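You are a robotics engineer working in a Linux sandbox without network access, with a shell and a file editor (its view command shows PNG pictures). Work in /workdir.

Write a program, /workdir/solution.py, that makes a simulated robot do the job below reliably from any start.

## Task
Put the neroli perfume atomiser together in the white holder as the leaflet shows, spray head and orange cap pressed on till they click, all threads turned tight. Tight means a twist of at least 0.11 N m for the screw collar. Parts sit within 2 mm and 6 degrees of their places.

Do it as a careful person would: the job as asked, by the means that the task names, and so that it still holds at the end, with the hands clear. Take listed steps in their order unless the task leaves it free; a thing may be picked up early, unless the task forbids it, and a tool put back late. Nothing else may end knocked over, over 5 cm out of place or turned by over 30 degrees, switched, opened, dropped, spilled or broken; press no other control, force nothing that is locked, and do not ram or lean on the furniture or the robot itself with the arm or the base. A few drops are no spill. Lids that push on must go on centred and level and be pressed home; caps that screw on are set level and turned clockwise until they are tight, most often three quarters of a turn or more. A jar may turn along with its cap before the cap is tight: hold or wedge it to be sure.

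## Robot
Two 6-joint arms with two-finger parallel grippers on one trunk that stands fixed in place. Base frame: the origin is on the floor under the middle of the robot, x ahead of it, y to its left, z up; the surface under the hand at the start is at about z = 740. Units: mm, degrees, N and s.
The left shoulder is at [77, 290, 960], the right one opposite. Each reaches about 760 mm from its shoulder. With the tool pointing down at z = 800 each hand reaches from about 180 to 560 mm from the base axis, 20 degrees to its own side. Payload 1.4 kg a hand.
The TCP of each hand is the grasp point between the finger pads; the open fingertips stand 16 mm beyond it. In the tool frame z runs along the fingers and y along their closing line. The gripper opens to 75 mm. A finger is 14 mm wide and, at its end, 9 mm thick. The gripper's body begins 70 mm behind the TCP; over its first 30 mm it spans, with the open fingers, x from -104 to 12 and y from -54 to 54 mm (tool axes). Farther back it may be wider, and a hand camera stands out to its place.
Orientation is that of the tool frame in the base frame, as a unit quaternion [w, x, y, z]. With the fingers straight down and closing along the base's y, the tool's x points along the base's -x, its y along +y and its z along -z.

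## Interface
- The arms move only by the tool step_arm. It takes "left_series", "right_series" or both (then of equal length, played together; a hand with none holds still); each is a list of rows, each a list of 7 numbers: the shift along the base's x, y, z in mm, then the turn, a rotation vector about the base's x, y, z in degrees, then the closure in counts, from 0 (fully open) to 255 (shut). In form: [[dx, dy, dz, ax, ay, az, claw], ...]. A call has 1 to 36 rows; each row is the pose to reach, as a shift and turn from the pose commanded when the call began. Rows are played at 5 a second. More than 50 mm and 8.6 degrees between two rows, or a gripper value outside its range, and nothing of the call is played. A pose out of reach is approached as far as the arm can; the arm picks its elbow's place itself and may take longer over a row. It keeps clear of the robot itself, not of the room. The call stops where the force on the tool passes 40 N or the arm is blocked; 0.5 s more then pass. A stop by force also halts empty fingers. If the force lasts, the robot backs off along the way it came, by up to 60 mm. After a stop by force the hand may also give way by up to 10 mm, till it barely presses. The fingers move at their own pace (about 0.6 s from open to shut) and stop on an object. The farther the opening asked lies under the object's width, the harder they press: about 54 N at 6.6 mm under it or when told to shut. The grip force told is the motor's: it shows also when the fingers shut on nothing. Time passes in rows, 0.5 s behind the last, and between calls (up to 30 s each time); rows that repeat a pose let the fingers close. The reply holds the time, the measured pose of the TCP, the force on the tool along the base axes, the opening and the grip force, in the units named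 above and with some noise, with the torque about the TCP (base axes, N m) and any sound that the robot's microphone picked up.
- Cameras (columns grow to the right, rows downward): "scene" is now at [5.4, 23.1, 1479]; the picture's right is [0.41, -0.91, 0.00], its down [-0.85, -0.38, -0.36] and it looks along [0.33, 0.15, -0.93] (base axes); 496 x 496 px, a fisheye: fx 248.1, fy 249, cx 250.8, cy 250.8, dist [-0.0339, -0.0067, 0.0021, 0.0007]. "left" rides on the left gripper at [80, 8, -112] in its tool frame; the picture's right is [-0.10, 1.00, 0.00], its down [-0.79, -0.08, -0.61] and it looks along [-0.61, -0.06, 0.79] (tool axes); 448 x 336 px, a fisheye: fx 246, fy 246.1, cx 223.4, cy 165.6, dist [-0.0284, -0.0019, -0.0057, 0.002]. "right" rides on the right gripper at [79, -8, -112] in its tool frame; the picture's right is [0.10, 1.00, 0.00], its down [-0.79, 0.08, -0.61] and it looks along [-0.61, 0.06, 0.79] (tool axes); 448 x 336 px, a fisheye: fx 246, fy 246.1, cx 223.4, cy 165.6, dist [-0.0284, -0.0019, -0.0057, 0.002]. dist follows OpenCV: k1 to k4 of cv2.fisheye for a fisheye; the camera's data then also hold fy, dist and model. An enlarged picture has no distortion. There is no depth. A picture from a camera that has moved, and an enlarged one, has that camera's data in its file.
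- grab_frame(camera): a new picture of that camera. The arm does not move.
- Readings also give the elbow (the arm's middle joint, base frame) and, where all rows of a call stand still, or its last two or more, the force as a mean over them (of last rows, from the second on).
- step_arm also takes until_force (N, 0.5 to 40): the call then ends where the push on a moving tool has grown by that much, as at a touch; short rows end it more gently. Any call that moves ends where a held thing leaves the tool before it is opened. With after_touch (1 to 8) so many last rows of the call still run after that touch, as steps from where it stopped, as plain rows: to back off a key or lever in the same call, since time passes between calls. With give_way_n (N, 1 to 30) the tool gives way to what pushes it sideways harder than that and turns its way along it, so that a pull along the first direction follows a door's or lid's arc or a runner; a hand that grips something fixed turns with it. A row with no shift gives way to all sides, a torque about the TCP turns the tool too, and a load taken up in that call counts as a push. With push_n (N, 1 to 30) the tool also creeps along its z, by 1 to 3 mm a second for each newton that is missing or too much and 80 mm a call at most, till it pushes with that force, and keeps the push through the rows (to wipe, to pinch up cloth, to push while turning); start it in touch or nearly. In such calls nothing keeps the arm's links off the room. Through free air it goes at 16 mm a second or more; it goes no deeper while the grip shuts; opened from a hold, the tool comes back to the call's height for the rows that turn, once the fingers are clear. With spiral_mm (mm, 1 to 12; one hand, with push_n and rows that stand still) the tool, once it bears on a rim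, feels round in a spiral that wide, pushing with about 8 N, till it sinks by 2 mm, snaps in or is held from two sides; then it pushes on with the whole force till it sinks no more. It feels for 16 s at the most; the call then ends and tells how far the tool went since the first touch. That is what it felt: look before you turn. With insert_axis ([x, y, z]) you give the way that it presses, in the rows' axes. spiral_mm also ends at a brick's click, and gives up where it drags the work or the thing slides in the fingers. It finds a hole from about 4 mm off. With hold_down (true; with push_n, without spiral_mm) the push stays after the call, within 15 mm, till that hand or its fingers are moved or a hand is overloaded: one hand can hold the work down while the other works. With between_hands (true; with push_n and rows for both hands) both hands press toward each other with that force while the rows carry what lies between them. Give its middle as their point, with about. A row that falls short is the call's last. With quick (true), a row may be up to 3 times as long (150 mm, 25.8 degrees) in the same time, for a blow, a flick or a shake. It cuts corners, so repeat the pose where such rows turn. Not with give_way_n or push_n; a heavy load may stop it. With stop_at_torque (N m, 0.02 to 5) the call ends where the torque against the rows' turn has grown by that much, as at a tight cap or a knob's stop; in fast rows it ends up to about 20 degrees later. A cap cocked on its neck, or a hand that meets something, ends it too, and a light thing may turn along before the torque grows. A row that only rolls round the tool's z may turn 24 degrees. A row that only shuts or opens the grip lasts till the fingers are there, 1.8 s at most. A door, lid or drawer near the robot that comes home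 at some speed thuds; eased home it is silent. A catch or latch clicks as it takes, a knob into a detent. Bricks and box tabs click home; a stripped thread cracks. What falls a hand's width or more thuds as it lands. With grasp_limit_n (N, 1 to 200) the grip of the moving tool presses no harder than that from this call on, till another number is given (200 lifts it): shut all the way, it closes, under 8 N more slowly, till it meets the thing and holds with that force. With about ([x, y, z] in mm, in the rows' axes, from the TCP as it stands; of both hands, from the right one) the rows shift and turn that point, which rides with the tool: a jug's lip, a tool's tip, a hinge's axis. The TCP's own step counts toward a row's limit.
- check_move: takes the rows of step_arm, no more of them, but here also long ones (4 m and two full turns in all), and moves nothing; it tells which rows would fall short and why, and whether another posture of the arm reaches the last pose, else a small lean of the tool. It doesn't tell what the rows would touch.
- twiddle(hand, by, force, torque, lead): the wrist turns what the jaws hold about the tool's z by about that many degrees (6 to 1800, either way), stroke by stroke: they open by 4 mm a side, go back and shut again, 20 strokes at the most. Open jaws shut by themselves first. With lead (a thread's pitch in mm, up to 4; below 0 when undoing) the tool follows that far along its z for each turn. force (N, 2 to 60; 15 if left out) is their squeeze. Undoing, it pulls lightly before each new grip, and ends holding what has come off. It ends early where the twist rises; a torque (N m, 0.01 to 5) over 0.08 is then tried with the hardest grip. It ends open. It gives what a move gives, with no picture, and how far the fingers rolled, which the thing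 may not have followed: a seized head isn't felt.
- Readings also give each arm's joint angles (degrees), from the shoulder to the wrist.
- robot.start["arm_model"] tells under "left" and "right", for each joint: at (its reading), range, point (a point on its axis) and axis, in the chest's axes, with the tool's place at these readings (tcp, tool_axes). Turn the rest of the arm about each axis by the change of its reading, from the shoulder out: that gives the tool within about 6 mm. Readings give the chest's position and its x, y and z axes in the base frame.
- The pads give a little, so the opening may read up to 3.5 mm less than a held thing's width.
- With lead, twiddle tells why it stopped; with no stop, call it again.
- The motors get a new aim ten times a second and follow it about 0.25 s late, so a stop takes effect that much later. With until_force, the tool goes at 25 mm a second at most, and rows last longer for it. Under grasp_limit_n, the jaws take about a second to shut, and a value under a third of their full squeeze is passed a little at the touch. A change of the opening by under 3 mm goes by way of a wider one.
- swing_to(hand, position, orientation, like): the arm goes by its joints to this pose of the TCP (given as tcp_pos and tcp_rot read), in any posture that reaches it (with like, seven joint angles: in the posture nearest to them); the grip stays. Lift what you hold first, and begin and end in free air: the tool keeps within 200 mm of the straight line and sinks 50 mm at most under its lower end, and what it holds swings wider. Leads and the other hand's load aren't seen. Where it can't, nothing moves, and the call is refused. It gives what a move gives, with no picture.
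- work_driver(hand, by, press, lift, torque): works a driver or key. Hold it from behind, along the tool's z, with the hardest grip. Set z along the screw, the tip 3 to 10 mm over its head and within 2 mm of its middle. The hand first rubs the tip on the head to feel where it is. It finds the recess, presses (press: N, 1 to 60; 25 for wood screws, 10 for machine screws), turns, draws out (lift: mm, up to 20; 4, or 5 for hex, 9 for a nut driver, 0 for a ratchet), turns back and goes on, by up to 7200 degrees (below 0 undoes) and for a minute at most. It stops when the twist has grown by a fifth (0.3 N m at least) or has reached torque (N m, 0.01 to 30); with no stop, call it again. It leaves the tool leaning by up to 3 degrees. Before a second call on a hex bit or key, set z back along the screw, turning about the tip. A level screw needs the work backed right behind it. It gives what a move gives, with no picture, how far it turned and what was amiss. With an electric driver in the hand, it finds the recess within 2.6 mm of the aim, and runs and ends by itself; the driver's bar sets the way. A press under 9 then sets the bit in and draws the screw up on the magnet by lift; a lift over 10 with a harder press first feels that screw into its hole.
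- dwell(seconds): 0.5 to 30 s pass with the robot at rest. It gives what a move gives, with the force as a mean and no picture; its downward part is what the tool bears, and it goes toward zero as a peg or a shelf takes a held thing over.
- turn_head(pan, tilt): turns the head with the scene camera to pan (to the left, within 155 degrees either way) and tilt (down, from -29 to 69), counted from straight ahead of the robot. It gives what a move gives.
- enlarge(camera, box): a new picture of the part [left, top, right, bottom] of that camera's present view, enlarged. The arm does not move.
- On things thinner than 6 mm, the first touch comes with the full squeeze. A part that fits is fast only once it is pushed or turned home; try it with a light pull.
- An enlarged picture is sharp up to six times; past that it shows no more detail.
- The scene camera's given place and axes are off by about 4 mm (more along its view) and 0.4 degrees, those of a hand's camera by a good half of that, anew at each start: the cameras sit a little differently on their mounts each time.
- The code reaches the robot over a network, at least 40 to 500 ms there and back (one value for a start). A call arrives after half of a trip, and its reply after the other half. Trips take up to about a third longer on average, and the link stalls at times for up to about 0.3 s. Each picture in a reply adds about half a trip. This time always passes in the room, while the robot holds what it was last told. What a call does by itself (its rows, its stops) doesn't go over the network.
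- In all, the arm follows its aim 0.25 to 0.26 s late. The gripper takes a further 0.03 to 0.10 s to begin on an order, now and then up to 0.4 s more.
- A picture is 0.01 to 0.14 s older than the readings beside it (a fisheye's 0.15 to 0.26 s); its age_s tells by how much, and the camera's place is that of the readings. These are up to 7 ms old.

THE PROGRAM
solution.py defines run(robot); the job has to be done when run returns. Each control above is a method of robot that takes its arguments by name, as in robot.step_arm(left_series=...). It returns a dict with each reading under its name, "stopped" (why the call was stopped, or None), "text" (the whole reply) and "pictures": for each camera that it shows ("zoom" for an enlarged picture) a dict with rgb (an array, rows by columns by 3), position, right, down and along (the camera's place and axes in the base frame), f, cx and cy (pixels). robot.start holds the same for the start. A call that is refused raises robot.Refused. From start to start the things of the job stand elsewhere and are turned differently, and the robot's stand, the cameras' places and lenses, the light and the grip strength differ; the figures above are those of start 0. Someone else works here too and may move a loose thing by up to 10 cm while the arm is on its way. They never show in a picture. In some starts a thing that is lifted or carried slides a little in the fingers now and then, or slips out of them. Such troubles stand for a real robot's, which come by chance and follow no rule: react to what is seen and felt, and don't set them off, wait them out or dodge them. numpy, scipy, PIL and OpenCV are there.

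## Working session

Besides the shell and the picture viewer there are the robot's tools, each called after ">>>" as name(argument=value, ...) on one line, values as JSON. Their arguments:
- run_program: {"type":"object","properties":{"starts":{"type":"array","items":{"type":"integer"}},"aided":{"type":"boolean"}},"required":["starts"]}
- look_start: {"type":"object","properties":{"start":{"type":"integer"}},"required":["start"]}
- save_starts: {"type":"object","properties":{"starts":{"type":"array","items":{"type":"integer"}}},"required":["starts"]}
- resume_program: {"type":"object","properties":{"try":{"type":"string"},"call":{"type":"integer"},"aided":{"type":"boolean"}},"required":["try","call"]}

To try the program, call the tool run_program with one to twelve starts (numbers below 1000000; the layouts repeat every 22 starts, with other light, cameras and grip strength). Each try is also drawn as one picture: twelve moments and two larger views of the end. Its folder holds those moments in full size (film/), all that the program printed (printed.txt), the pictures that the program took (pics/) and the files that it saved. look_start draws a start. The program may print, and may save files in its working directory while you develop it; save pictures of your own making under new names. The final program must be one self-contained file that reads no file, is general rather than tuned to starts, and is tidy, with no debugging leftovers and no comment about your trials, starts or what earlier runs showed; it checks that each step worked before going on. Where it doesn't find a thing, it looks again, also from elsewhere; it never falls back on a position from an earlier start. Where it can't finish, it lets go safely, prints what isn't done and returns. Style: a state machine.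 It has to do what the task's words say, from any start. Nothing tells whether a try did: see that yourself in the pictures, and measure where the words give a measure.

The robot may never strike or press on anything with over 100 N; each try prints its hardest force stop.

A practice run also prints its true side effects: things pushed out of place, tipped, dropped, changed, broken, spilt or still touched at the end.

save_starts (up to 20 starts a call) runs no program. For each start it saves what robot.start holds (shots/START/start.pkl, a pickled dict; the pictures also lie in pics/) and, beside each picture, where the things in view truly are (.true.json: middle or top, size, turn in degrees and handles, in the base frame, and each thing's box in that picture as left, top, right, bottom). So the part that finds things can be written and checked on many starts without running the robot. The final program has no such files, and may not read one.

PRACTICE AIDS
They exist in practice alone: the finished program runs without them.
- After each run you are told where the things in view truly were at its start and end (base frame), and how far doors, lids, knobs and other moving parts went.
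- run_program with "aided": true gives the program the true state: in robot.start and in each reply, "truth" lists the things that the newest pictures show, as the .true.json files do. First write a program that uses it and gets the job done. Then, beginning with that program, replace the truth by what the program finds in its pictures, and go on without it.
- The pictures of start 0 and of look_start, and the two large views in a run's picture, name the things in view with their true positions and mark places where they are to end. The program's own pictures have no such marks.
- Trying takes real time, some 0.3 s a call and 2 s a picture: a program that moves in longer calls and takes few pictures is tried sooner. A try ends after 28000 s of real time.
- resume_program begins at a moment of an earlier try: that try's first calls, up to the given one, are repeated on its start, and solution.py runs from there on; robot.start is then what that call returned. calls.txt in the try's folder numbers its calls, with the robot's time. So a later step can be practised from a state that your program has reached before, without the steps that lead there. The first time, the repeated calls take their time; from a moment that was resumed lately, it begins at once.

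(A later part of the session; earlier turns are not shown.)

```bash
cd /workdir && cat src/f_hand.py src/g_plan.py
```

```text
# ---------------------------------------------------------------- a hand: where it truly is, its moves, its camera

class Trouble(Exception):
    """A step did not come out as it should."""


class Hopeless(Exception):
    """The job can't be finished."""


def claw_for(width):
    return float(np.clip(255 * (1 - width / 75), 0, 255))


def way_between(side, start, end, shares):
    """Poses on a way that sweeps round the arm's base and keeps the wrist's roll inside its range."""
    base = arm_base(side)
    parts = []
    for tool in (start, end):
        bearing = heading(tool[:3, 3] - base)
        yaw = wrap(heading(tool[:3, 1]) - 90 - bearing)
        parts.append((np.r_[turn(-Z * bearing) @ (tool[:3, 3] - base), bearing, yaw], turn(-Z * (bearing + yaw)) @ tool[:3, :3]))
    (first, first_rest), (last, last_rest) = parts
    rest = turn_vector(last_rest @ first_rest.T)
    poses = []
    for share in shares:
        *place, bearing, yaw = first + share * (last - first)
        poses.append(pose(base + turn(Z * bearing) @ place, turn(Z * (bearing + yaw)) @ turn(share * rest) @ first_rest))
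    return poses


def gap_between(a, b):
    """Distance (mm) and angle (degrees) between two poses."""
    return np.linalg.norm(a[:3, 3] - b[:3, 3]), np.linalg.norm(turn_vector(a[:3, :3] @ b[:3, :3].T))


class Hand:
    """One arm. A Kalman filter, fed by its camera, tracks how far the tool lies from its readings."""

    # Joint offsets, shift and turn of the arm's base, shift and turn of the tool, and errors that come and go.
    SIGMAS = np.r_[[1.3] * 3, [2.2] * 3, 9, 9, 3, 0.4, 0.4, 0.8, [1.5] * 3, [0.4] * 3, [1.2] * 3, [0.3] * 3]
    # By how many degrees each joint trails its command.
    FRICTION = np.array([0.17, 0.32, 0.24, 0.2, 0.1, 0.12])
    # The torque (N m) that a joint gives for each degree it trails.
    STIFFNESS = np.radians([80, 80, 80, 10, 10, 10])

    def __init__(self, robot, side):
        self.robot, self.side = robot, side
        self.errors, self.spread = np.zeros(24), variances(*self.SIGMAS)
        self.reading = self.held = self.grip = self.held_width = None
        self.clicked = False
        self.note(robot.start)
        self.command, self.claw, self.push = self.reading, 0.0, 0.0
        self.sag, self.drag = np.zeros(6), np.zeros(6)
        self.lens = Picture(robot.start["pictures"][side])
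        self.given_mount = self.mount = inverse(self.reading) @ self.lens.pose
        self.anchored = False
        self.shunned = []

    @property
    def holding(self):
        return self.held is not None and self.grip_force > 2 and abs(self.width - self.held_width) < 2.5

    def note(self, reply):
        w, x, y, z = reply[self.side + "_tcp_rot"]
        self.moved_to(pose(reply[self.side + "_tcp_pos"], Rotation.from_quat([x, y, z, w]).as_matrix()))
        self.width, self.grip_force = reply[self.side + "_width"], reply[self.side + "_grip_force"]
        self.force = np.array(reply[self.side + "_contact_force"], float)
        self.torque = np.array(reply[self.side + "_torque"], float)
        self.clicked |= any(sound in reply.get("text", "") for sound in ("heard: snap", "heard: click"))
        return reply

    def moved_to(self, reading):
        if self.reading is not None:
            distance, angle = gap_between(reading, self.reading)
            keep = np.r_[np.ones(18), np.full(6, np.exp(-(distance + 3 * angle) / 120))]
            self.errors = keep * self.errors
            self.spread = self.spread * np.outer(keep, keep) + np.diag((1 - keep ** 2) * self.SIGMAS ** 2)
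        self.reading = reading

    def effects(self, reading):
        """The shift and turn of the tool, in the base's axes, that each error causes."""
        lever = adjoint(pose(reading[:3, 3] - arm_base(self.side)))
        return np.c_[joint_effects(self.side, reading), lever, np.kron(np.eye(2), reading[:3, :3]), np.eye(6)]

    @property
    def tool(self):
        error = self.effects(self.reading) @ self.errors
        return pose(self.reading[:3, 3] + error[:3], turn(error[3:]) @ self.reading[:3, :3])

    def reading_at(self, tool):
        reading = tool
        for _ in range(3):
            error = self.effects(reading) @ self.errors
            reading = pose(tool[:3, 3] - error[:3], turn(-error[3:]) @ tool[:3, :3])
        return reading

    def step(self, rows, **options):
        return self.note(self.robot.step_arm(**{self.side + "_series": np.array(rows).tolist()}, **options))

    def play(self, readings, push=None, **options):
        """Go through these poses, given as the readings would tell them.

        Each joint's command leads by its sag, its friction and what makes the tool push down by so many newtons.
        Without a push the hand is in free air, and its sag is learnt from where it comes to rest.
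        """
        start, last, commands = self.command, self.reading, []
        pushes = np.interp(np.arange(len(readings)), [-1, min(3, len(readings) - 1)], [self.push, push or 0])
        for goal, self.push in zip(readings, pushes):
            joints = joint_effects(self.side, goal)
            share = np.clip(joint_turns(joints, last, goal) / 0.2, -1, 1)
            self.drag, last = self.drag + np.abs(share) * (np.sign(share) * self.FRICTION - self.drag), goal
            load = -self.push * np.degrees(joints[2]) / 1000 / self.STIFFNESS
            self.command = with_joints_turned(self.side, goal, self.sag + self.drag + load)
            commands.append(self.command)
        distance, angle = gap_between(start, commands[0])
        commands[:0] = way_between(self.side, start, commands[0], np.linspace(0, 1, int(max(distance / 40, angle / 7)) + 2)[1:-1])
        try:
            reply = self.step([[*(command[:3, 3] - start[:3, 3]), *turn_vector(command[:3, :3] @ start[:3, :3].T), self.claw]
                               for command in commands], **options)
        except self.robot.Refused as refusal:
            self.command = start
            raise Trouble(f"a move was refused: {refusal}") from refusal
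        pressing = push is None and self.force[2] > 4 and (self.reading - last)[2, 3] > 2
        halted = reply["stopped"] or "out of reach" in reply["text"]
        astray = push is None and not halted and gap_between(self.reading, last)[0] > 30
        if "commanded pose is now the measured one" in reply["text"]:
            self.command, self.push, self.drag = self.reading, 0.0, np.zeros(6)
        elif halted or (astray and not pressing):
            self.command, self.push, self.drag = with_joints_turned(self.side, self.reading, self.sag), 0.0, np.zeros(6)
        elif push is None and not pressing:
            lag = self.drag + joint_turns(joints, self.reading, last)
            self.drag = np.clip(lag, -self.FRICTION, self.FRICTION)
            sag = self.sag + 0.7 * (lag - self.drag)
            self.sag = np.clip(sag, -2, 2)
            self.command = with_joints_turned(self.side, self.command, self.sag - sag)
        if pressing or astray:
            raise Trouble(f"the {self.side} hand met something on its way")
        if self.held and not self.holding:
            raise Trouble(f"the {self.held.name} slipped in the fingers")
        return reply

    def follow(self, tools, **options):
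        return self.play([self.reading_at(tool) for tool in tools], **options)

    def stay(self, push=None, **options):
        return self.play([self.reading] * (2 + int(abs(self.push - (push or 0)) / 3)), push, **options)

    def move(self, goal, pace=40.0, **options):
        """Move smoothly to a true pose, by at most pace mm a row."""
        end = self.reading_at(goal)
        probe = way_between(self.side, self.reading, end, np.linspace(0, 1, 7))
        steps = np.array([gap_between(a, b) for a, b in zip(probe, probe[1:])]).max(axis=0) * 6
        count = int(1.5 * max(steps[0] / pace, steps[1] / 7.0)) + 1
        shares = np.arange(1, count + 1) / count
        readings = way_between(self.side, self.reading, end, shares ** 2 * (3 - 2 * shares))
        reply = self.play(readings[:24], **options)
        return reply if reply["stopped"] or count <= 24 else self.move(goal, pace, **options)

    def reach(self, goal, within=3.0, pace=40.0, tries=4):
        """Move through free air till the tool is so near the goal; its height counts half, and a degree as 1.5 mm."""
        for _ in range(tries):
            miss = np.linalg.norm((goal[:3, 3] - self.tool[:3, 3]) * (1, 1, 0.5))
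            if max(miss, 1.5 * gap_between(goal, self.tool)[1]) < within:
                return
            reply = self.move(goal, pace)
            if reply["stopped"]:
                raise Trouble(f"the {self.side} hand was stopped on its way")

    def lower(self, goal, step=6.0, urge=0.0):
        """Go straight down to the goal in short steps that take out sideways errors; a stall is urged with so many N."""
        stalls = 0
        for _ in range(int((self.tool[2, 3] - goal[2, 3]) / step) + 9):
            above = self.tool[2, 3] - goal[2, 3]
            if above < 1.2:
                break
            reply = self.move(raised(goal, max(0, above - step)), pace=6, push=urge * stalls, until_force=12)
            stalls = stalls + 1 if above - (self.tool[2, 3] - goal[2, 3]) < 0.25 * min(step, above) else 0
            if reply["stopped"] or stalls > 1:
                break

    def lift(self, height):
        """Go straight up, slowly at first."""
        start = self.tool
        for _ in range(int(height / 20) + 5):
            done = self.tool[2, 3] - start[2, 3]
            if done > height - 2:
                break
            self.move(way_up(self.side, start, min(height, done + (10 if done < 5 else 24)))[1], pace=8)

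    def open(self, width):
        self.held = None
        if self.push:
            self.stay(push=0)
        self.claw = claw_for(width)
        self.step([[0] * 6 + [self.claw]] * 3)

    def shut(self, squeeze):
        self.claw = claw_for(0)
        for _ in range(4):
            self.step([[0] * 6 + [self.claw]] * 3, grasp_limit_n=squeeze)
            if self.grip_force > 0.5 * squeeze:
                break

    def picture(self, points, margin):
        """An enlarged picture around these points of the camera's frame, or None if they are out of view."""
        pixels = self.lens.project(points)
        size = np.array([self.lens.width, self.lens.height])
        spare = margin * self.lens.focal[0] / np.linalg.norm(points, axis=1).min()
        low, high = np.maximum(pixels.min(axis=0) - spare, 0), np.minimum(pixels.max(axis=0) + spare, size)
        if (high - low).min() < 12:
            return None
        half = np.clip((high - low).max() / 2, 40, size.min() / 2)
        middle = np.clip((low + high) / 2, half, size - half)
        box = [int(value) for value in (*(middle - half), *(middle + half))]
        picture = Picture(self.robot.enlarge(camera=self.side, box=box)["pictures"]["zoom"])
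        self.moved_to(picture.pose @ inverse(self.given_mount))
        return picture

    def close_up(self, point):
        """An enlarged picture round a point of the base frame, with the camera's true pose."""
        picture = self.picture(carry(inverse(self.tool @ self.mount), [point]), 70)
        if picture is not None:
            picture.pose = self.tool @ self.mount
        return picture

    def overview(self):
        pictures = [self.picture(np.array([(side, -0.7, 1), (0, 0.3, 1)]), 0) for side in (-1, 1)]
        for picture in pictures:
            picture.pose = self.tool @ self.mount
        return Survey(pictures)

    def calibrate(self):
        """Find the camera's true place on the hand from the outline of the open fingers."""
        outline, given = finger_outline(self.width), inverse(self.given_mount)
        picture = self.picture(carry(given, np.array(outline.lines).reshape(-1, 3)), 3)
        frames = [given @ pose(depth * unit(self.given_mount[:3, 3])) for depth in (-6, -3, 0, 3, 6)]
        spread = adjoint(given) @ variances(2.5, 2.5, 2.5, 0.3, 0.3, 0.3) @ adjoint(given).T
        fits = [fit_shape([picture], outline, frame, near(given, spread), reaches=(5, 3, 2, 2))
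                for frame in search_shape(picture, outline, frames, 8, count=2)]
        best = max(fits, key=lambda fit: fit.support)
        if best.support > 0.5:
            self.mount = inverse(best.frame)

    def blockers(self, places, thing):
        """All that may hide the thing from the camera."""
        from_tool = inverse(self.mount)
        from_base = inverse(self.tool @ self.mount)
        found = [(FINGER_SOLIDS[sign], from_tool @ pose(Y * sign * self.width / 2), 1.0) for sign in (-1, 1)]
        found += [(other.shape, from_base @ place, 0.8) for other, place in places.items() if other not in (thing, self.held)]
        if self.held not in (None, thing):
            found.append((self.held.shape, from_tool @ self.grip, 1.0))
        return found

    def learn(self, slope, before, change, information):
        """Update the filter from a fit that moved a thing by change, whose covariance was before."""
        gain = self.spread @ slope.T @ np.linalg.inv(before)
        after = np.linalg.inv(np.linalg.inv(before) + information)
        self.errors = self.errors + gain @ change
        self.spread = self.spread - gain @ (before - after) @ gain.T

    def look_at(self, thing, places, doubt, picture=None, least=0.45, enough=0, fallen=False):
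        """Fit a thing that stands near its known place, with that covariance; its place, or None if it isn't seen.

        If not enough points of its edges can be in view, the known place stands.
        """
        def expected():
            slope = -adjoint(pose(-self.tool[:3, 3]) @ places[thing]) @ self.effects(self.reading)
            before = slope @ self.spread @ slope.T + doubt
            return inverse(self.tool @ self.mount) @ places[thing], slope, before
        frame, slope, before = expected()
        window = float(np.clip(3 * np.sqrt(np.linalg.eigvalsh(before[:3, :3]).max()), 4, 55))
        picture = picture or self.picture(carry(frame, thing.corners()), window)
        if picture is None:
            return None
        frame, slope, before = expected()
        blockers = self.blockers(places, thing)
        if len(visible_edges(picture, thing.shape, frame, blockers)[0]) < enough:
            return places[thing]
        fit = best_fit(picture, thing, frame, before, window, blockers)
        if fit.support < least:
            return None
        self.learn(slope, before, twist_of(inverse(frame) @ fit.frame), fit.information)
        picture.pose = self.tool @ self.mount
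        return right_way_round(picture, thing, picture.pose @ fit.frame) if fallen else picture.pose @ fit.frame

    def look_at_held(self, places, picture=None):
        """Measure how the held thing sits in the fingers, where it may have slid; whether it is there, or else hidden."""
        frame = inverse(self.mount) @ self.grip
< truncated lines 292-315 >
..., count=count, blur=2.5)
        fits += [fit_shape([picture], thing.shape, start, prior, blockers, reaches) for start in starts]
        best = max(fits, key=lambda fit: fit.support - 0.005 * np.square(prior(fit.frame)).sum())
        if best.support > 0.62:
            break
    return best


# ---------------------------------------------------------------- choosing a hand and a grip

LEANS = (0, 8, 15, 22, 29, 35, 40, 45, 51)
BACKWARD_LEANS = (-38, -33, -26, -14)
CARRY_Z = 868.0
SPARE = 7.0

# A grip on a part: the hand's yaw from where the part faces, its lean, and whether it takes only the part's upper side.
Grip = collections.namedtuple("Grip", "yaw lean shallow")
# A hand takes the part with a grip and, with a yaw and a lean, fits it or else sets it down on a spot of the table.
Plan = collections.namedtuple("Plan", "cost hand grip yaw lean spot")


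def tips_level(axes):
    """How high the lowest point of the fingertips is over the TCP."""
    return min((axes @ (x, 0, FINGER_TIP_Z))[2] for x in (FINGER_NEAR_X, FINGER_LEVELS[0][1]))


def tool_on(part, place, yaw, lean):
    """The tool's pose that grips the upright part at this place."""
    axes = hand_axes(yaw, lean)
    pad = axes @ (1 + max(lean, 0) / 30, 0, FINGER_TIP_Z - part.pad_depth)
    return pose(place[:3, 3] + (-pad[0], -pad[1], part.tip_height - tips_level(axes)), axes)


def tool_for(part, place, grip):
    """The tool's pose for this grip on the part, however that lies."""
    if stands(place):
        return tool_on(part, place, facing(place) + grip.yaw, grip.lean)
    axes = hand_axes(facing(place) + grip.yaw, grip.lean)
    point = carry(place, Z * part.hold) - axes[:, 2] * (FINGER_TIP_Z - part.pad_depth)
    point += axes[:, 1] * (axes[:, 1] @ (carry(place, part.middle) - point))
    low, high = part.levels(place)
    point[2] = max(point[2], low + 3.5 - tips_level(axes), grip.shallow * (high - 13 - tips_level(axes)))
    return pose(point, axes)


def grip_widths(part, place, tool):
    """The least and the greatest width at which these fingers may stop on the part."""
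    line = place[:3, :3].T @ tool[:3, 1]
    along = int(np.abs(line).argmax())
    widest = (2 * part.half_size[0], 2 * part.half_size[1], np.ptp(part.span))[along]
    if part.period or along == 2:
        return widest, widest
    return part.grip_width, part.grip_width if stands(place) else widest


class Clearance:
    """How high things stand at each spot of the table: for sure, and then perhaps within a few margins.

    The head sees the other things from one side only, so that they seem longer along its line of sight than they are.
    """

    MARGINS = (2, 6, 12, 22)
    ALONG_SIGHT = cell_of([GRID + reach * unit(GRID) for reach in (-18, 0, 18)])

    def __init__(self, others, places):
        known = np.zeros_like(others)
        for thing, place in places.items():
            for block in blocks_of(thing):
                points = carry(place, block)
                outline = cv2.convexHull(cell_of(points)[:, ::-1].astype(np.int32))
                known = np.maximum(known, cv2.fillConvexPoly(np.zeros_like(known), outline, float(points[:, 2].max())))
        sure = np.maximum(others[self.ALONG_SIGHT[..., 0], self.ALONG_SIGHT[..., 1]].min(axis=0), np.minimum(others, TABLE_Z + 24))
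        self.maps = np.array([np.maximum(known, sure)]
                             + [cv2.dilate(np.maximum(known, others), disc(margin / CELL)) for margin in self.MARGINS])

    def gaps(self, points):
        """For each map, the least height of these points over what is below them."""
        cells = cell_of(points)
        return (points[:, 2] - self.maps[:, cells[:, 0], cells[:, 1]]).min(axis=1)

    def cost(self, tool, width):
        """A price for how near the hand comes to things; the farther from the TCP, the less sure is a point's height."""
        points = hand_points(round(width))
        placed = carry(tool, points) - 0.04 * np.outer(np.hypot(points[:, 0], points[:, 2]), Z)
        return float(np.array([100, 22, 12, 4, 0.7]) @ (self.gaps(placed) < 1.5))

    def hidden_share(self, eye, points):
        """The share of the points that things on the table hide from the eye."""
        rays = points[:, None] + (eye - points)[:, None] * np.linspace(0.04, 0.9, 30)[None, :, None]
        cells = cell_of(rays)
        return float((rays[..., 2] < self.maps[0][cells[..., 0], cells[..., 1]] - 1).any(axis=1).mean())


def posture_cost(side, tools):
    room = min(posture(side, tool)[2] for tool in tools)
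    return 50 / room if room > 3 else 150 - room


def view_pose(side, tool):
    """A pose back along the fingers from this one, at carrying height."""
    return eased(side, tool, lambda view: view @ pose(Z * max(CARRY_Z + 20 - view[2, 3], 40) / view[2, 2]))


def set_down_pose(part, held, yaw, lean, spot):
    """The tool's pose in which the part, held like this, touches the table at the spot."""
    return part.resting(hand_axes(yaw, lean) @ held[:3, :3], spot) @ inverse(held)


def pitch_of(held, lean):
    """By how much more a hand must lean to hold the part upright; None if it holds the part by its ends."""
    axis = hand_axes(0, lean) @ held[:3, 2]
    return None if abs(axis[1]) > 0.7 else np.degrees(np.arctan2(axis[0], axis[2]))


class Planner:
    """Chooses how to bring a part to the work: at once, or by way of a spot where it is set down a better way."""

    DETOUR = 6.0

    def __init__(self, hands, part, places, fitted, others, spots):
        self.hands, self.part, self.holder = hands, part, places[HOLDER]
        rest = {thing: place for thing, place in places.items() if thing is not part}
        self.on_table = Clearance(others, rest)
        self.at_work = Clearance(others, {thing: place for thing, place in rest.items() if thing not in fitted})
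        away = np.linalg.norm(spots - self.holder[:2, 3], axis=1)
        cells = cell_of(spots)
        crowded = cv2.dilate(self.on_table.maps[-1], disc(20 / CELL))[cells[:, 0], cells[:, 1]] > TABLE_Z + 1
        self.spots = spots[(away > 100) & (away < 330) & ~crowded]

    @staticmethod
    def cost(hand, tool, width, clearance, lift, seen=None):
        """The price of a pose of the hand, from which it must be able to rise by lift and to see some points."""
        askew = wrap(heading(tool[:3, 1]) - 90 - heading(tool[:3, 3] - arm_base(hand.side)))
        if abs(askew) > 120:
            return 1000.0
        cost = posture_cost(hand.side, [tool, raised(tool, lift)]) + (askew / 70) ** 2
        if cost < 100:
            cost += min(posture_cost(hand.side, [raised(tool, max(lift, CARRY_Z - tool[2, 3]))]), 8) / 2
            gaps = (gap_between(tool, shunned) for shunned in hand.shunned)
            cost += sum(6 * np.exp(-(angle / 20) ** 2) for distance, angle in gaps if distance < 190)
            cost += clearance.cost(tool, width + 2 * SPARE)
            if seen is not None:
                cost += 8 * clearance.hidden_share(carry(raised(tool, 15), hand.mount[:3, 3]), seen)
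        return cost

    def picks(self, place, leans, step=12, clearance=None):
        """For each hand, lean and kind of grip on the part, the cheapest grip: its cost, hand, grip, tool and width."""
        part = self.part
        if lies(place):
            kinds = [(0,), (180,)] + ([(90, 270)] if np.ptp(part.span) < 55 else [])
        else:
            kinds = [(90, 270), (0, 180)] if part.period else [range(0, 360, step)]
        seen = carry(place, part.corners() * (0.9, 0.9, 0) + Z * (part.span[1] / 3 if stands(place) else part.hold))
        depths = (False, True) if lies(place) and part is FLASK else (False,)
        for hand, lean, yaws, shallow in itertools.product(self.hands, leans, kinds, depths):
            options = []
            for grip in (Grip(yaw, lean, shallow) for yaw in yaws):
                tool = tool_for(part, place, grip)
                width = grip_widths(part, place, tool)[1]
                cost = self.cost(hand, tool, width, clearance or self.on_table, np.abs(part.span).max() + 15, seen)
                options.append((cost + 3 * shallow, hand, grip, tool, width))
            yield min(options, key=lambda option: option[0])

    def easiest(self, place):
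        return min(self.picks(place, LEANS, 6), key=lambda option: option[0])

    def fit(self, hand, held, width, lean, step=12):
        """The cheapest yaw for fitting the part, held like this, and its cost."""
        part = self.part
        yaws = range(0, 360, step)
        if part.period:
            yaws = heading(self.holder[:3, 0]) - heading(hand_axes(0, lean) @ held[:3, 0]) + np.array([0, 180])
        rim = carry(self.holder, HOLDER.corners()[4:] + 2 * Z)
        options = []
        for yaw in yaws:
            axes = hand_axes(yaw, lean)
            tool = pose(self.holder[:3, 3] + Z * part.seat - axes @ held[:3, 3], axes)
            options.append((self.cost(hand, tool, width, self.at_work, part.clear - part.seat + 15, rim), yaw))
        cost, yaw = min(options)
        return cost + ((lean - 15) / 16) ** 2 + 1.2 * max(abs(lean) - 38, 0) + 4 * (part is FLASK and width < 40), yaw

    def direct(self, place, leans=LEANS + BACKWARD_LEANS[:2], step=12):
        """Plans that take the part from this place straight to the work."""
        for cost, hand, grip, tool, width in self.picks(place, leans, step):
            held = inverse(tool) @ place
            pitch = pitch_of(held, grip.lean)
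            if cost < 500 and pitch is not None and -40 < grip.lean + pitch < 54:
                extra, yaw = self.fit(hand, held, width, grip.lean + pitch, step)
                yield Plan(cost + extra, hand, grip, yaw, grip.lean + pitch, None)

    def turns(self, held, lean):
        """The leans that set the part down at rest, no less upright than it is; each with the lean that the hand may take."""
        pitch = pitch_of(held, lean)
        if pitch is None:
            return [(lean, lean)]
        aims = [aim for aim in (0, 90, -90, 180) if abs(aim) < abs(pitch) + 45 and (aim or self.part is not PUMP)]
        leans = [lean + wrap(pitch - aim) for aim in aims]
        return [(exact, np.clip(exact, -34, 50)) for exact in leans if -47 < exact < 63]

    def remainder(self, place):
        """Roughly what the job will still cost with the part at rest like this."""
        if stands(place) or self.part is PUMP:
            leans = (15, 29) if stands(place) else (-38, 51)
            return min((plan.cost for plan in self.direct(place, leans, 36)), default=1000)
        costs = [cost for cost, _, grip, tool, _ in self.picks(place, (-33, 45, 51), 36)
                 if any(abs(exact - grip.lean) > 45 for exact, _ in self.turns(inverse(tool) @ place, grip.lean))]
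        return min(costs, default=1000) + (self.DETOUR + 6) * (1 if lies(place) else 2)

    def set_downs(self, hand, held, width, lean):
        """For some yaws of a hand that leans so, the cheapest spot: its cost, the yaw and the spot."""
        base = arm_base(hand.side)[:2]
        spots = [spot for spot in self.spots if 220 < np.linalg.norm(spot - base) < 520]
        for askew in range(-100, 101, 25):
            options = []
            for spot in spots:
                yaw = heading(spot - base) + askew
                cost = self.cost(hand, set_down_pose(self.part, held, yaw, lean, spot), width, self.on_table, 60)
                options.append((cost + np.linalg.norm(spot - self.holder[:2, 3]) / 150, yaw, spot))
            yield from sorted(options, key=lambda option: option[0])[:2]

    def detours(self, place):
        """Plans that set the part down on the table first."""
        openings = []
        for cost, hand, grip, tool, width in self.picks(place, LEANS + BACKWARD_LEANS, 6):
            held = inverse(tool) @ place
            for exact, lean in self.turns(held, grip.lean):
                tilt = angle_between(hand_axes(0, exact) @ held[:3, 2], Z)
                cost_so_far = cost + abs(exact - lean) / 4 + (lean / 40) ** 2
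                openings.append((cost_so_far + tilt / 7, cost_so_far, hand, grip, held, width, exact, lean, round(tilt / 90)))
        openings.sort(key=lambda opening: opening[0])
        tried = collections.Counter()
        for _, cost, hand, grip, held, width, exact, lean, quarter_turns in openings:
            tried[quarter_turns] += 1
            if tried[quarter_turns] <= 3:
                for extra, yaw, spot in self.set_downs(hand, held, width, lean):
                    if extra < 100:
                        rest = self.part.resting(hand_axes(yaw, exact) @ held[:3, :3], spot)
                        yield Plan(cost + extra + self.DETOUR + self.remainder(rest), hand, grip, yaw, lean, spot)

    def best(self, place):
        """The cheapest plan for the part at this place, on the table or on the work."""
        if stands(place) and np.linalg.norm((place - self.holder)[:2, 3]) < 8:
            plans = [Plan(cost + ((grip.lean - 15) / 16) ** 2, hand, grip, facing(place) + grip.yaw, grip.lean, None)
                     for cost, hand, grip, _, _ in self.picks(place, LEANS, clearance=self.at_work)]
        else:
            plans = list(self.direct(place))
            if min((plan.cost for plan in plans), default=1000) > 2 * self.DETOUR:
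                plans += [*self.direct(place, step=4), *self.detours(place)]
        return min(plans, key=lambda plan: plan.cost, default=None)

    def view_of_work(self, hand):
        """A pose from which the hand's camera has the holder well in view."""
        rim = carry(self.holder, HOLDER.corners()[4:] + 2 * Z)
        tools = [tool_on(COLLAR, raised(self.holder, 60), yaw, lean) for yaw in range(0, 360, 12) for lean in (15, 29, 40)]
        return view_pose(hand.side, min(tools, key=lambda tool: self.cost(hand, tool, 59, self.at_work, 60, rim)))

    def search_pose(self, hand, target, askew):
        """A pose high over the table from which the hand's camera looks aslant at the target."""
        yaw = heading(target - arm_base(hand.side)) + askew
        return eased(hand.side, pose(np.r_[target[:2], CARRY_Z + 60] - turn(Z * yaw) @ (120, 0, 0), hand_axes(yaw, 15)))


def stroke_yaws(hand, place, lean, first, clearance):
    """The yaws, clockwise from the first, through which the hand can turn the collar."""
    yaws = []
    for yaw in first - np.arange(0, 151, 5):
        tool = tool_on(COLLAR, place, yaw, lean)
        if posture(hand.side, hand.reading_at(tool))[2] < 14 or clearance.cost(tool, 40) > 10:
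            break
        yaws.append(yaw)
    return yaws


def plan_strokes(hand, place, clearance):
    """The lean and the yaws of a long stroke for screwing the collar."""
    bearing = heading(place[:3, 3] - arm_base(hand.side))
    options = [(lean, stroke_yaws(hand, place, lean, bearing + first, clearance))
               for lean in LEANS[1:-1] for first in (75, 60, 45, 30, 15, 0)]
    return max(options, key=lambda option: len(option[1]) - option[0] / 3)
```

```bash
cd /workdir && cat src/a_geom.py src/b_vision.py src/c_arm.py
```

```text
import collections
import functools
import itertools

import cv2
import numpy as np
from scipy.ndimage import maximum_filter, uniform_filter1d
from scipy.spatial import ConvexHull
from scipy.spatial.transform import Rotation

# ---------------------------------------------------------------- geometry

X, Y, Z = np.eye(3)
TABLE_Z = 740.0


def unit(v):
    v = np.asarray(v, float)
    return v / np.linalg.norm(v, axis=-1, keepdims=True)


def turn(vector):
    """Rotation matrix of a rotation vector in degrees."""
    return Rotation.from_rotvec(np.radians(vector)).as_matrix()


def turn_vector(matrix):
    return np.degrees(Rotation.from_matrix(matrix[:3, :3]).as_rotvec())


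def turn_between(a, b):
    """The shortest rotation that takes direction a to direction b."""
    a, b = unit(a), unit(b)
    axis = np.cross(a, b)
    size = np.linalg.norm(axis)
    return np.eye(3) if size < 1e-9 else turn(axis / size * np.degrees(np.arctan2(size, a @ b)))


def angle_between(a, b):
    return np.degrees(np.arccos(np.clip(unit(a) @ unit(b), -1, 1)))


def wrap(angle, period=360.0):
    return (angle + period / 2) % period - period / 2


def pose(place=(0, 0, 0), rotation=None):
    result = np.eye(4)
    result[:3, 3] = place
    if rotation is not None:
        result[:3, :3] = rotation[:3, :3]
    return result


def upright(place, yaw=0.0):
    return pose(place, turn(Z * yaw))


def heading(vector):
    return np.degrees(np.arctan2(vector[1], vector[0]))


def inverse(frame):
    return pose(-frame[:3, :3].T @ frame[:3, 3], frame[:3, :3].T)


def carry(frame, points):
    return np.asarray(points, float) @ frame[:3, :3].T + frame[:3, 3]


def twist(six):
    """The pose made of a shift (mm) and a rotation vector (degrees)."""
    return pose(six[:3], turn(six[3:]))


def twist_of(frame):
    return np.r_[frame[:3, 3], turn_vector(frame)]


def about(point, rotation):
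    point = np.asarray(point, float)
    return pose(point - rotation @ point, rotation)


def adjoint(frame):
    """Takes a small shift and turn, given in the axes that this frame is given in, to the frame's own axes."""
    back = frame[:3, :3].T
    return np.block([[back, back @ np.radians(np.cross(np.eye(3), frame[:3, 3])).T], [np.zeros((3, 3)), back]])


def raised(frame, height):
    return pose(Z * height) @ frame


def tilt_of(frame):
    return angle_between(frame[:3, 2], Z)


def stands(frame):
    return tilt_of(frame) < 20


def lies(frame):
    return 20 <= tilt_of(frame) <= 160


def facing(frame):
    """The heading of a lying thing's axis, or else of its long side."""
    return heading(frame[:3, 2 if lies(frame) else 0])


# ---------------------------------------------------------------- pictures and edge fitting

class Picture:
    """A picture with its camera. Points are given in the camera's frame."""

    def __init__(self, data):
        self.rgb = np.asarray(data["rgb"]).astype(np.float32)
        self.height, self.width = self.rgb.shape[:2]
        axes = np.array([data["right"], data["down"], data["along"]], float).T
        self.pose = pose(data["position"], Rotation.from_matrix(axes).as_matrix())
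        self.focal = np.array([data["f"], data.get("fy", data["f"])], float)
        self.centre = np.array([data["cx"], data["cy"]], float)
        self.dist = np.array(data["dist"], float) if data.get("model") == "fisheye" else None
        self.smooth = cv2.GaussianBlur(self.rgb, (0, 0), 0.8)
        self.level = cv2.GaussianBlur(self.rgb, (0, 0), 3.0) + 14.0
        self.fields = {}

    def field(self, blur):
        """Edge directions as doubled angles, with a length that saturates at clear edges."""
        if blur not in self.fields:
            gx, gy = (cv2.Sobel(self.smooth, -1, *order) / 8 / self.level for order in ((1, 0), (0, 1)))
            xx, yy, diagonal = contrast(gx) ** 2, contrast(gy) ** 2, contrast(gx + gy) ** 2
            doubled = np.dstack([xx - yy, diagonal - xx - yy]) / (xx + yy + 0.02 ** 2)[..., None]
            self.fields[blur] = cv2.GaussianBlur(doubled.astype(np.float32), (0, 0), blur)
        return self.fields[blur]

    def project(self, points):
        points = np.asarray(points, float)
        if self.dist is None:
            flat = points[..., :2] / np.maximum(points[..., 2:], 1e-3)
        else:
            radius = np.maximum(np.linalg.norm(points[..., :2], axis=-1, keepdims=True), 1e-9)
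            angle = np.arctan2(radius, points[..., 2:])
            flat = points[..., :2] / radius * angle * np.polyval(np.r_[self.dist[::-1], 1], angle ** 2)
        return flat * self.focal + self.centre

    def rays(self, pixels):
        """Directions through pixels of an enlarged (undistorted) picture."""
        flat = (np.asarray(pixels, float) - self.centre) / self.focal
        return unit(np.concatenate([flat, np.ones_like(flat[..., :1])], axis=-1))

    def holds(self, pixels, margin=3):
        return ((pixels >= margin) & (pixels <= np.array([self.width, self.height]) - 1 - margin)).all(axis=-1)

    def pixels_of(self, base_points):
        return self.project(carry(inverse(self.pose), base_points))

    def on_level(self, pixels, z):
        """Where the rays through these pixels meet the height z, in the base frame."""
        rays = self.rays(pixels) @ self.pose[:3, :3].T
        return self.pose[:3, 3] + rays * (z - self.pose[2, 3]) / rays[..., 2:]

    @staticmethod
    def sample(image, pixels):
        pixels = np.asarray(pixels, np.float32)
        return cv2.remap(image, pixels[..., 0], pixels[..., 1], cv2.INTER_LINEAR, borderMode=cv2.BORDER_REPLICATE)


class Shape:
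    """A rigid thing as straight edges, rounded blocks, and rings and walls about its z axis; its solids hide edges.

    Borders are straight edges that run anticlockwise round a whiter patch.
    """

    def __init__(self, borders=(), lines=(), rounded=(), rings=(), walls=(), boxes=(), drums=(), hulls=()):
        self.lines = [(np.array(a, float), np.array(b, float)) for a, b in (*borders, *lines)]
        self.border_count = len(borders)
        self.rounded, self.rings, self.walls, self.drums = list(rounded), list(rings), list(walls), list(drums)
        self.hulls = list(hulls)
        for low, high in boxes:
            self.hulls.append(np.c_[np.r_[np.eye(3), -np.eye(3)], np.r_[-np.array(high), low]])

    def edges(self, eye, step):
        """Points, directions and edge numbers of all edges, seen from the eye."""
        lines = list(self.lines)
        for low, high, radius in self.rounded:
            middle, core = np.add(low, high) / 2, np.subtract(high, low) / 2 - radius
            for out in map(np.array, itertools.product((-1, 0, 1), repeat=3)):
                if np.abs(out).sum() == 2:
                    along = core * (out == 0)
                    normal = unit(np.cross(along, eye - middle - out * core))
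                    normal *= np.sign(normal @ out)
                    if (normal * out >= 0).all():
                        point = middle + out * core + radius * normal
                        lines.append((point - along, point + along))
        reach = np.hypot(eye[0], eye[1])
        for low, high, radius in self.walls:
            if reach > radius:
                for side in (-1, 1):
                    angle = np.arctan2(eye[1], eye[0]) + side * np.arccos(radius / reach)
                    foot = radius * np.array([np.cos(angle), np.sin(angle), 0])
                    lines.append((foot + low * Z, foot + high * Z))
        points, directions = [], []
        for a, b in lines:
            count = max(2, int(np.linalg.norm(b - a) / step))
            points.append(a + np.outer((np.arange(count) + 0.5) / count, b - a))
            directions.append(np.tile(unit(b - a), (count, 1)))
        for height, radius in self.rings:
            angle = np.linspace(0, 2 * np.pi, max(12, int(2 * np.pi * radius / step)), endpoint=False)
            points.append(np.c_[radius * np.cos(angle), radius * np.sin(angle), np.full_like(angle, height)])
            directions.append(np.c_[-np.sin(angle), np.cos(angle), 0 * angle])
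        numbers = np.concatenate([np.full(len(p), k) for k, p in enumerate(points)])
        return np.concatenate(points), np.concatenate(directions), numbers

    def hides(self, eye, points, grow):
        """Which of the points lie behind this thing's solids, each grown by so many mm."""
        hidden = np.zeros(len(points), bool)
        way = points - eye + 1e-9
        for planes in self.hulls:
            speed = way @ planes[:, :3].T
            meet = (grow - planes[:, 3] - planes[:, :3] @ eye) / speed
            enter = np.where(speed < 0, meet, 0).max(axis=1)
            leave = np.where(speed > 0, meet, 1).min(axis=1)
            hidden |= np.maximum(enter, 0) < np.minimum(leave, 1)
        for low, high, radius in self.drums:
            a = (way[:, :2] ** 2).sum(axis=1)
            b = way[:, :2] @ eye[:2]
            root = np.sqrt(np.maximum(b * b - a * (eye[:2] @ eye[:2] - (radius + grow) ** 2), 0))
            ends = (np.array([[low - grow], [high + grow]]) - eye[2]) / way[:, 2]
            enter = np.maximum((-b - root) / a, ends.min(axis=0))
            leave = np.minimum((-b + root) / a, ends.max(axis=0))
            hidden |= np.maximum(enter, 0) < np.minimum(leave, 1)
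        return hidden


def rectangle(half_x, half_y, z):
    corners = [(half_x, half_y, z), (-half_x, half_y, z), (-half_x, -half_y, z), (half_x, -half_y, z)]
    return [(corners[k], corners[(k + 1) % 4]) for k in range(4)]


def posts(half_x, half_y, low, high):
    return [((x, y, low), (x, y, high)) for x in (-half_x, half_x) for y in (-half_y, half_y)]


def visible_edges(picture, shape, frame, blockers=(), spacing=3.0):
    """The shape's edge points that the picture shows, with their pixels, normals and edge numbers."""
    eye = inverse(frame)[:3, 3]
    points, directions, numbers = shape.edges(eye, spacing * np.linalg.norm(eye) / picture.focal[0])
    seen = carry(frame, points)
    pixels = picture.project(seen)
    along = picture.project(carry(frame, points + 0.05 * directions)) - pixels
    keep = picture.holds(pixels) & (seen[:, 2] > 10) & ~shape.hides(eye, points, -0.06)
    for other, other_frame, grow in blockers:
        back = inverse(other_frame)
        keep &= ~other.hides(back[:3, 3], carry(back, seen), grow)
    normals = unit(np.c_[along[:, 1], -along[:, 0]] + 1e-12)
    return points[keep], pixels[keep], normals[keep], numbers[keep]


def contrast(change):
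    """Size of a relative change of colour; a change of hue counts more than one of shade."""
    shade = change.mean(axis=-1)
    return np.sqrt(shade ** 2 + 3.0 * ((change - shade[..., None]) ** 2).sum(axis=-1))


def edge_profiles(picture, shape, pixels, normals, numbers, reach):
    """Edge strength across each edge point, in steps of half a pixel, averaged along the edge."""
    offsets = np.arange(-2 * reach - 2, 2 * reach + 3) / 2
    grid = pixels[:, None] + normals[:, None] * offsets[None, :, None]
    colours = picture.sample(picture.smooth, grid)
    change = (colours[:, 2:] - colours[:, :-2]) / picture.sample(picture.level, grid)[:, 1:-1]
    runs = np.flatnonzero((np.diff(numbers) != 0) | (np.linalg.norm(np.diff(pixels, axis=0), axis=1) > 8)) + 1
    change = np.concatenate([uniform_filter1d(part, 3, axis=0, mode="nearest") for part in np.split(change, runs)])
    wrong_way = (numbers < shape.border_count)[:, None] & (change[..., 2] < 0)
    return offsets[1:-1], np.where(wrong_way, 0, contrast(change))


def match_edges(picture, shape, pixels, normals, numbers, reach):
    """Offset of the likeliest edge from each point, and a weight for it."""
    offsets, strength = edge_profiles(picture, shape, pixels, normals, numbers, reach)
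    before, middle, after = strength[:, :-2], strength[:, 1:-1], strength[:, 2:]
    worth = np.where((middle >= before) & (middle > after), middle / (middle + 0.05), 0)
    best = (worth * np.exp(-(offsets[1:-1] / (reach + 1)) ** 2)).argmax(axis=1)
    row = np.arange(len(best))
    a, b, c = before[row, best], middle[row, best], after[row, best]
    fine = np.clip(0.5 * (c - a) / np.maximum(2 * b - a - c, 1e-6), -0.5, 0.5)
    weight = np.where(worth[row, best] > 0, b ** 2 / (b ** 2 + 0.025 ** 2), 0)
    return offsets[1:-1][best] + 0.5 * fine, weight


class Fit:
    """A shape's pose in a camera's frame, the share of its edges found there, and the pose's information."""

    def __init__(self, frame, support=0.0, count=0, information=None):
        self.frame, self.support, self.count, self.information = frame, support, count, information


def fit_shape(pictures, shape, frame, prior, blockers=(), reaches=(8, 5, 3, 2, 2)):
    """Fit a shape to the edges in pictures from one place; prior(frame) gives residuals in sigmas."""
    nudges = [twist(step) for step in np.eye(6) * 1e-3]
    damping = np.diag([1e-6] * 5 + [1e-6 if shape.lines else 1e6])
    result = Fit(frame)
    for reach in reaches:
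        sets = []
        for picture in pictures:
            points, pixels, normals, numbers = visible_edges(picture, shape, frame, blockers)
            if len(points) > 3:
                offsets, weight = match_edges(picture, shape, pixels, normals, numbers, reach)
                sets.append((picture, points, pixels + normals * offsets[:, None], normals, weight))
        if not sets:
            return Fit(frame)
        found = np.concatenate([entry[4] for entry in sets])

        def misses(candidate):
            return np.concatenate([((picture.project(carry(candidate, points)) - targets) * normals).sum(axis=1)
                                   for picture, points, targets, normals, _ in sets])

        for _ in range(4):
            miss, pull = misses(frame), prior(frame)
            slope = np.array([misses(frame @ nudge) - miss for nudge in nudges]).T * 1e3
            slope[:, 5] *= bool(shape.lines)
            pull_slope = np.array([prior(frame @ nudge) - pull for nudge in nudges]).T * 1e3
            weight = found / (1 + (miss / (0.3 * reach)) ** 2) ** 2 / max(1.0, found.sum() / 30)
            information = slope.T @ (slope * weight[:, None])
            step = np.linalg.solve(information + pull_slope.T @ pull_slope + damping,
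                                   -slope.T @ (weight * miss) - pull_slope.T @ pull)
            frame = frame @ twist(step)
        support = float((found * (np.abs(misses(frame)) < 1.0)).mean())
        result = Fit(frame, support, len(found), information)
    return result


def near(frame, spread):
    """A prior that keeps a pose near this one, with a covariance in its own axes (mm and degrees)."""
    back, scale = inverse(frame), np.linalg.inv(np.linalg.cholesky(spread))
    return lambda candidate: scale @ twist_of(back @ candidate)


def variances(*sigmas):
    return np.diag(np.square(sigmas, dtype=float))


def search_shape(picture, shape, frames, window, blockers=(), count=4, blur=1.5):
    """Slide the shape, in each of these poses, across the picture by up to window mm; the best poses first."""
    found = []
    field = picture.field(blur)
    for frame in frames:
        points, pixels, normals, _ = visible_edges(picture, shape, frame, blockers, spacing=2.0)
        if len(points) < 8:
            continue
        middle = carry(frame, points.mean(axis=0))
        span = int(window * picture.focal[0] / np.linalg.norm(middle)) + 1
        cells = np.round(pixels).astype(int)
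        low, high = cells.min(axis=0), cells.max(axis=0) + 1
        template = np.zeros((*(high - low)[::-1], 2), np.float32)
        template[cells[:, 1] - low[1], cells[:, 0] - low[0]] = np.c_[
            normals[:, 0] ** 2 - normals[:, 1] ** 2, 2 * normals[:, 0] * normals[:, 1]]
        padded = cv2.copyMakeBorder(field, span, span, span, span, cv2.BORDER_CONSTANT)
        score = cv2.matchTemplate(padded[low[1]:high[1] + 2 * span, low[0]:high[0] + 2 * span], template, cv2.TM_CCORR)
        score /= len(points)
        peaks = np.argwhere(score == maximum_filter(score, 9))
        for row, column in peaks[np.argsort(-score[peaks[:, 0], peaks[:, 1]])[:count]]:
            ray = picture.rays(picture.project(middle) + (column - span, row - span))
            found.append((score[row, column], pose(ray * np.linalg.norm(middle) - middle) @ frame))
    found.sort(key=lambda entry: -entry[0])
    return [frame for _, frame in found[:count]]


# ---------------------------------------------------------------- the arm's geometry

SIDES = {"left": 1, "right": -1}
UPPER_ARM, FOREARM, WRIST_LINK, HAND_LENGTH, TCP_OFFSET = 264.0, 252.2, 74.0, 166.3, 44.0
FOREARM_KINK = 13.76
# The plate that the arms stand on, with the margin that they keep from it.
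PLATE_FRONT, PLATE_HALF_WIDTH, PLATE_TOP = 182.0, 450.0, 866.0
FINGERS_DOWN = np.diag([-1.0, 1.0, -1.0])


def arm_base(side):
    return np.array([60.0, 300.0 * SIDES[side], 960.0])


def hand_axes(yaw, lean=0.0):
    """Fingers down with the camera on the near side, leaning away from it by lean degrees."""
    return turn(Z * yaw) @ turn(-Y * lean) @ FINGERS_DOWN


def posture(side, tool):
    """The arm's joints for a tool pose: their points and axes, and the room left to the nearest limit."""
    base = arm_base(side)
    x_axis, z_axis = tool[:3, 0], tool[:3, 2]
    wrist = tool[:3, 3] - HAND_LENGTH * z_axis - TCP_OFFSET * x_axis
    out = unit((wrist - base) * (1, 1, 0))
    across = np.cross(Z, out)
    link = unit(z_axis - (z_axis @ across) * across + 1e-9)
    shoulder, hinge = base + 20 * out, wrist - WRIST_LINK * link
    span = np.linalg.norm(hinge - shoulder)
    bend = np.arccos(np.clip((span ** 2 - UPPER_ARM ** 2 - FOREARM ** 2) / (2 * UPPER_ARM * FOREARM), -1, 1))
    upper = (np.arctan2((hinge - shoulder) @ out, (hinge - shoulder)[2])
             - np.arctan2(FOREARM * np.sin(bend), UPPER_ARM + FOREARM * np.cos(bend)))
    elbow = shoulder + UPPER_ARM * (np.sin(upper) * out + np.cos(upper) * Z)
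    swivel = np.cross(across, link)
    pitch = wrap(np.degrees(np.arctan2(link @ out, link[2]) - upper - bend) - FOREARM_KINK)
    sideways = np.degrees(np.arcsin(np.clip(z_axis @ across, -1, 1)))
    roll = np.degrees(np.arctan2(np.cross(swivel, x_axis) @ z_axis, swivel @ x_axis))
    room = min(UPPER_ARM + FOREARM - span, span - 120, 2 * (88 - abs(pitch)), 88 - abs(sideways), 112 - abs(roll))
    return (np.array([base, shoulder, elbow, hinge, wrist, wrist]),
            np.array([Z, across, across, across, swivel, z_axis]), room)


def eased(side, tool, then=lambda tool: tool):
    """The pose that follows from this one, tipped to or from the arm's base and drawn in as far as the arm needs."""
    out = unit((tool[:3, 3] - arm_base(side)) * (1, 1, 0))
    options = []
    for tip, pull in sorted(itertools.product(range(-36, 37, 6), range(0, 121, 12)), key=lambda pair: np.hypot(2 * pair[0], pair[1])):
        tipped = about(tool[:3, 3], turn(np.cross(out, Z) * tip)) @ tool
        if not tip or angle_between(tipped[:3, 2], -Z) < 50:
            options.append(pose(-pull * out) @ then(tipped))
            if posture(side, options[-1])[2] > 10:
                break
    return max(options, key=lambda option: posture(side, option)[2])


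def way_up(side, tool, height):
    """Two poses that lead up from this one: straight as far as the arm reaches, and then eased to the full height."""
    straight = itertools.takewhile(lambda rise: posture(side, raised(tool, rise))[2] > 4, np.linspace(0, height, 9))
    rise = max(straight, default=0)
    return [raised(tool, rise), raised(tool, rise) if rise == height else eased(side, raised(tool, height))]


def arm_blocks(side, tool):
    """Convex blocks that hold the arm's links and its hand, as their corners."""
    cube = 60 * np.array(list(itertools.product((-1, 1), repeat=3)))
    points = [arm_base(side) - 80 * Z, *posture(side, tool)[0][1:5], *carry(tool, [(-50, 0, -80), (50, 0, -100), (0, 0, -25)])]
    return [np.r_[a + cube, b + cube] for a, b in zip(points, points[1:])]


def joint_effects(side, tool):
    """Shift (mm) and turn (degrees) of the tool for one degree of each joint, as columns."""
    points, axes, _ = posture(side, tool)
    return np.r_[np.radians(np.cross(axes, tool[:3, 3] - points)).T, axes.T]


def with_joints_turned(side, tool, angles):
    points, axes, _ = posture(side, tool)
    for point, axis, angle in zip(points[::-1], axes[::-1], angles[::-1]):
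        tool = about(point, turn(axis * angle)) @ tool
    return tool


def joint_turns(joints, start, end):
    """The turns of the joints, with these effects, that lead from one pose to another nearby."""
    change = np.r_[end[:3, 3] - start[:3, 3], turn_vector(end[:3, :3] @ start[:3, :3].T)]
    return np.linalg.solve(joints.T @ joints + 0.01 * np.eye(6), joints.T @ change)
```

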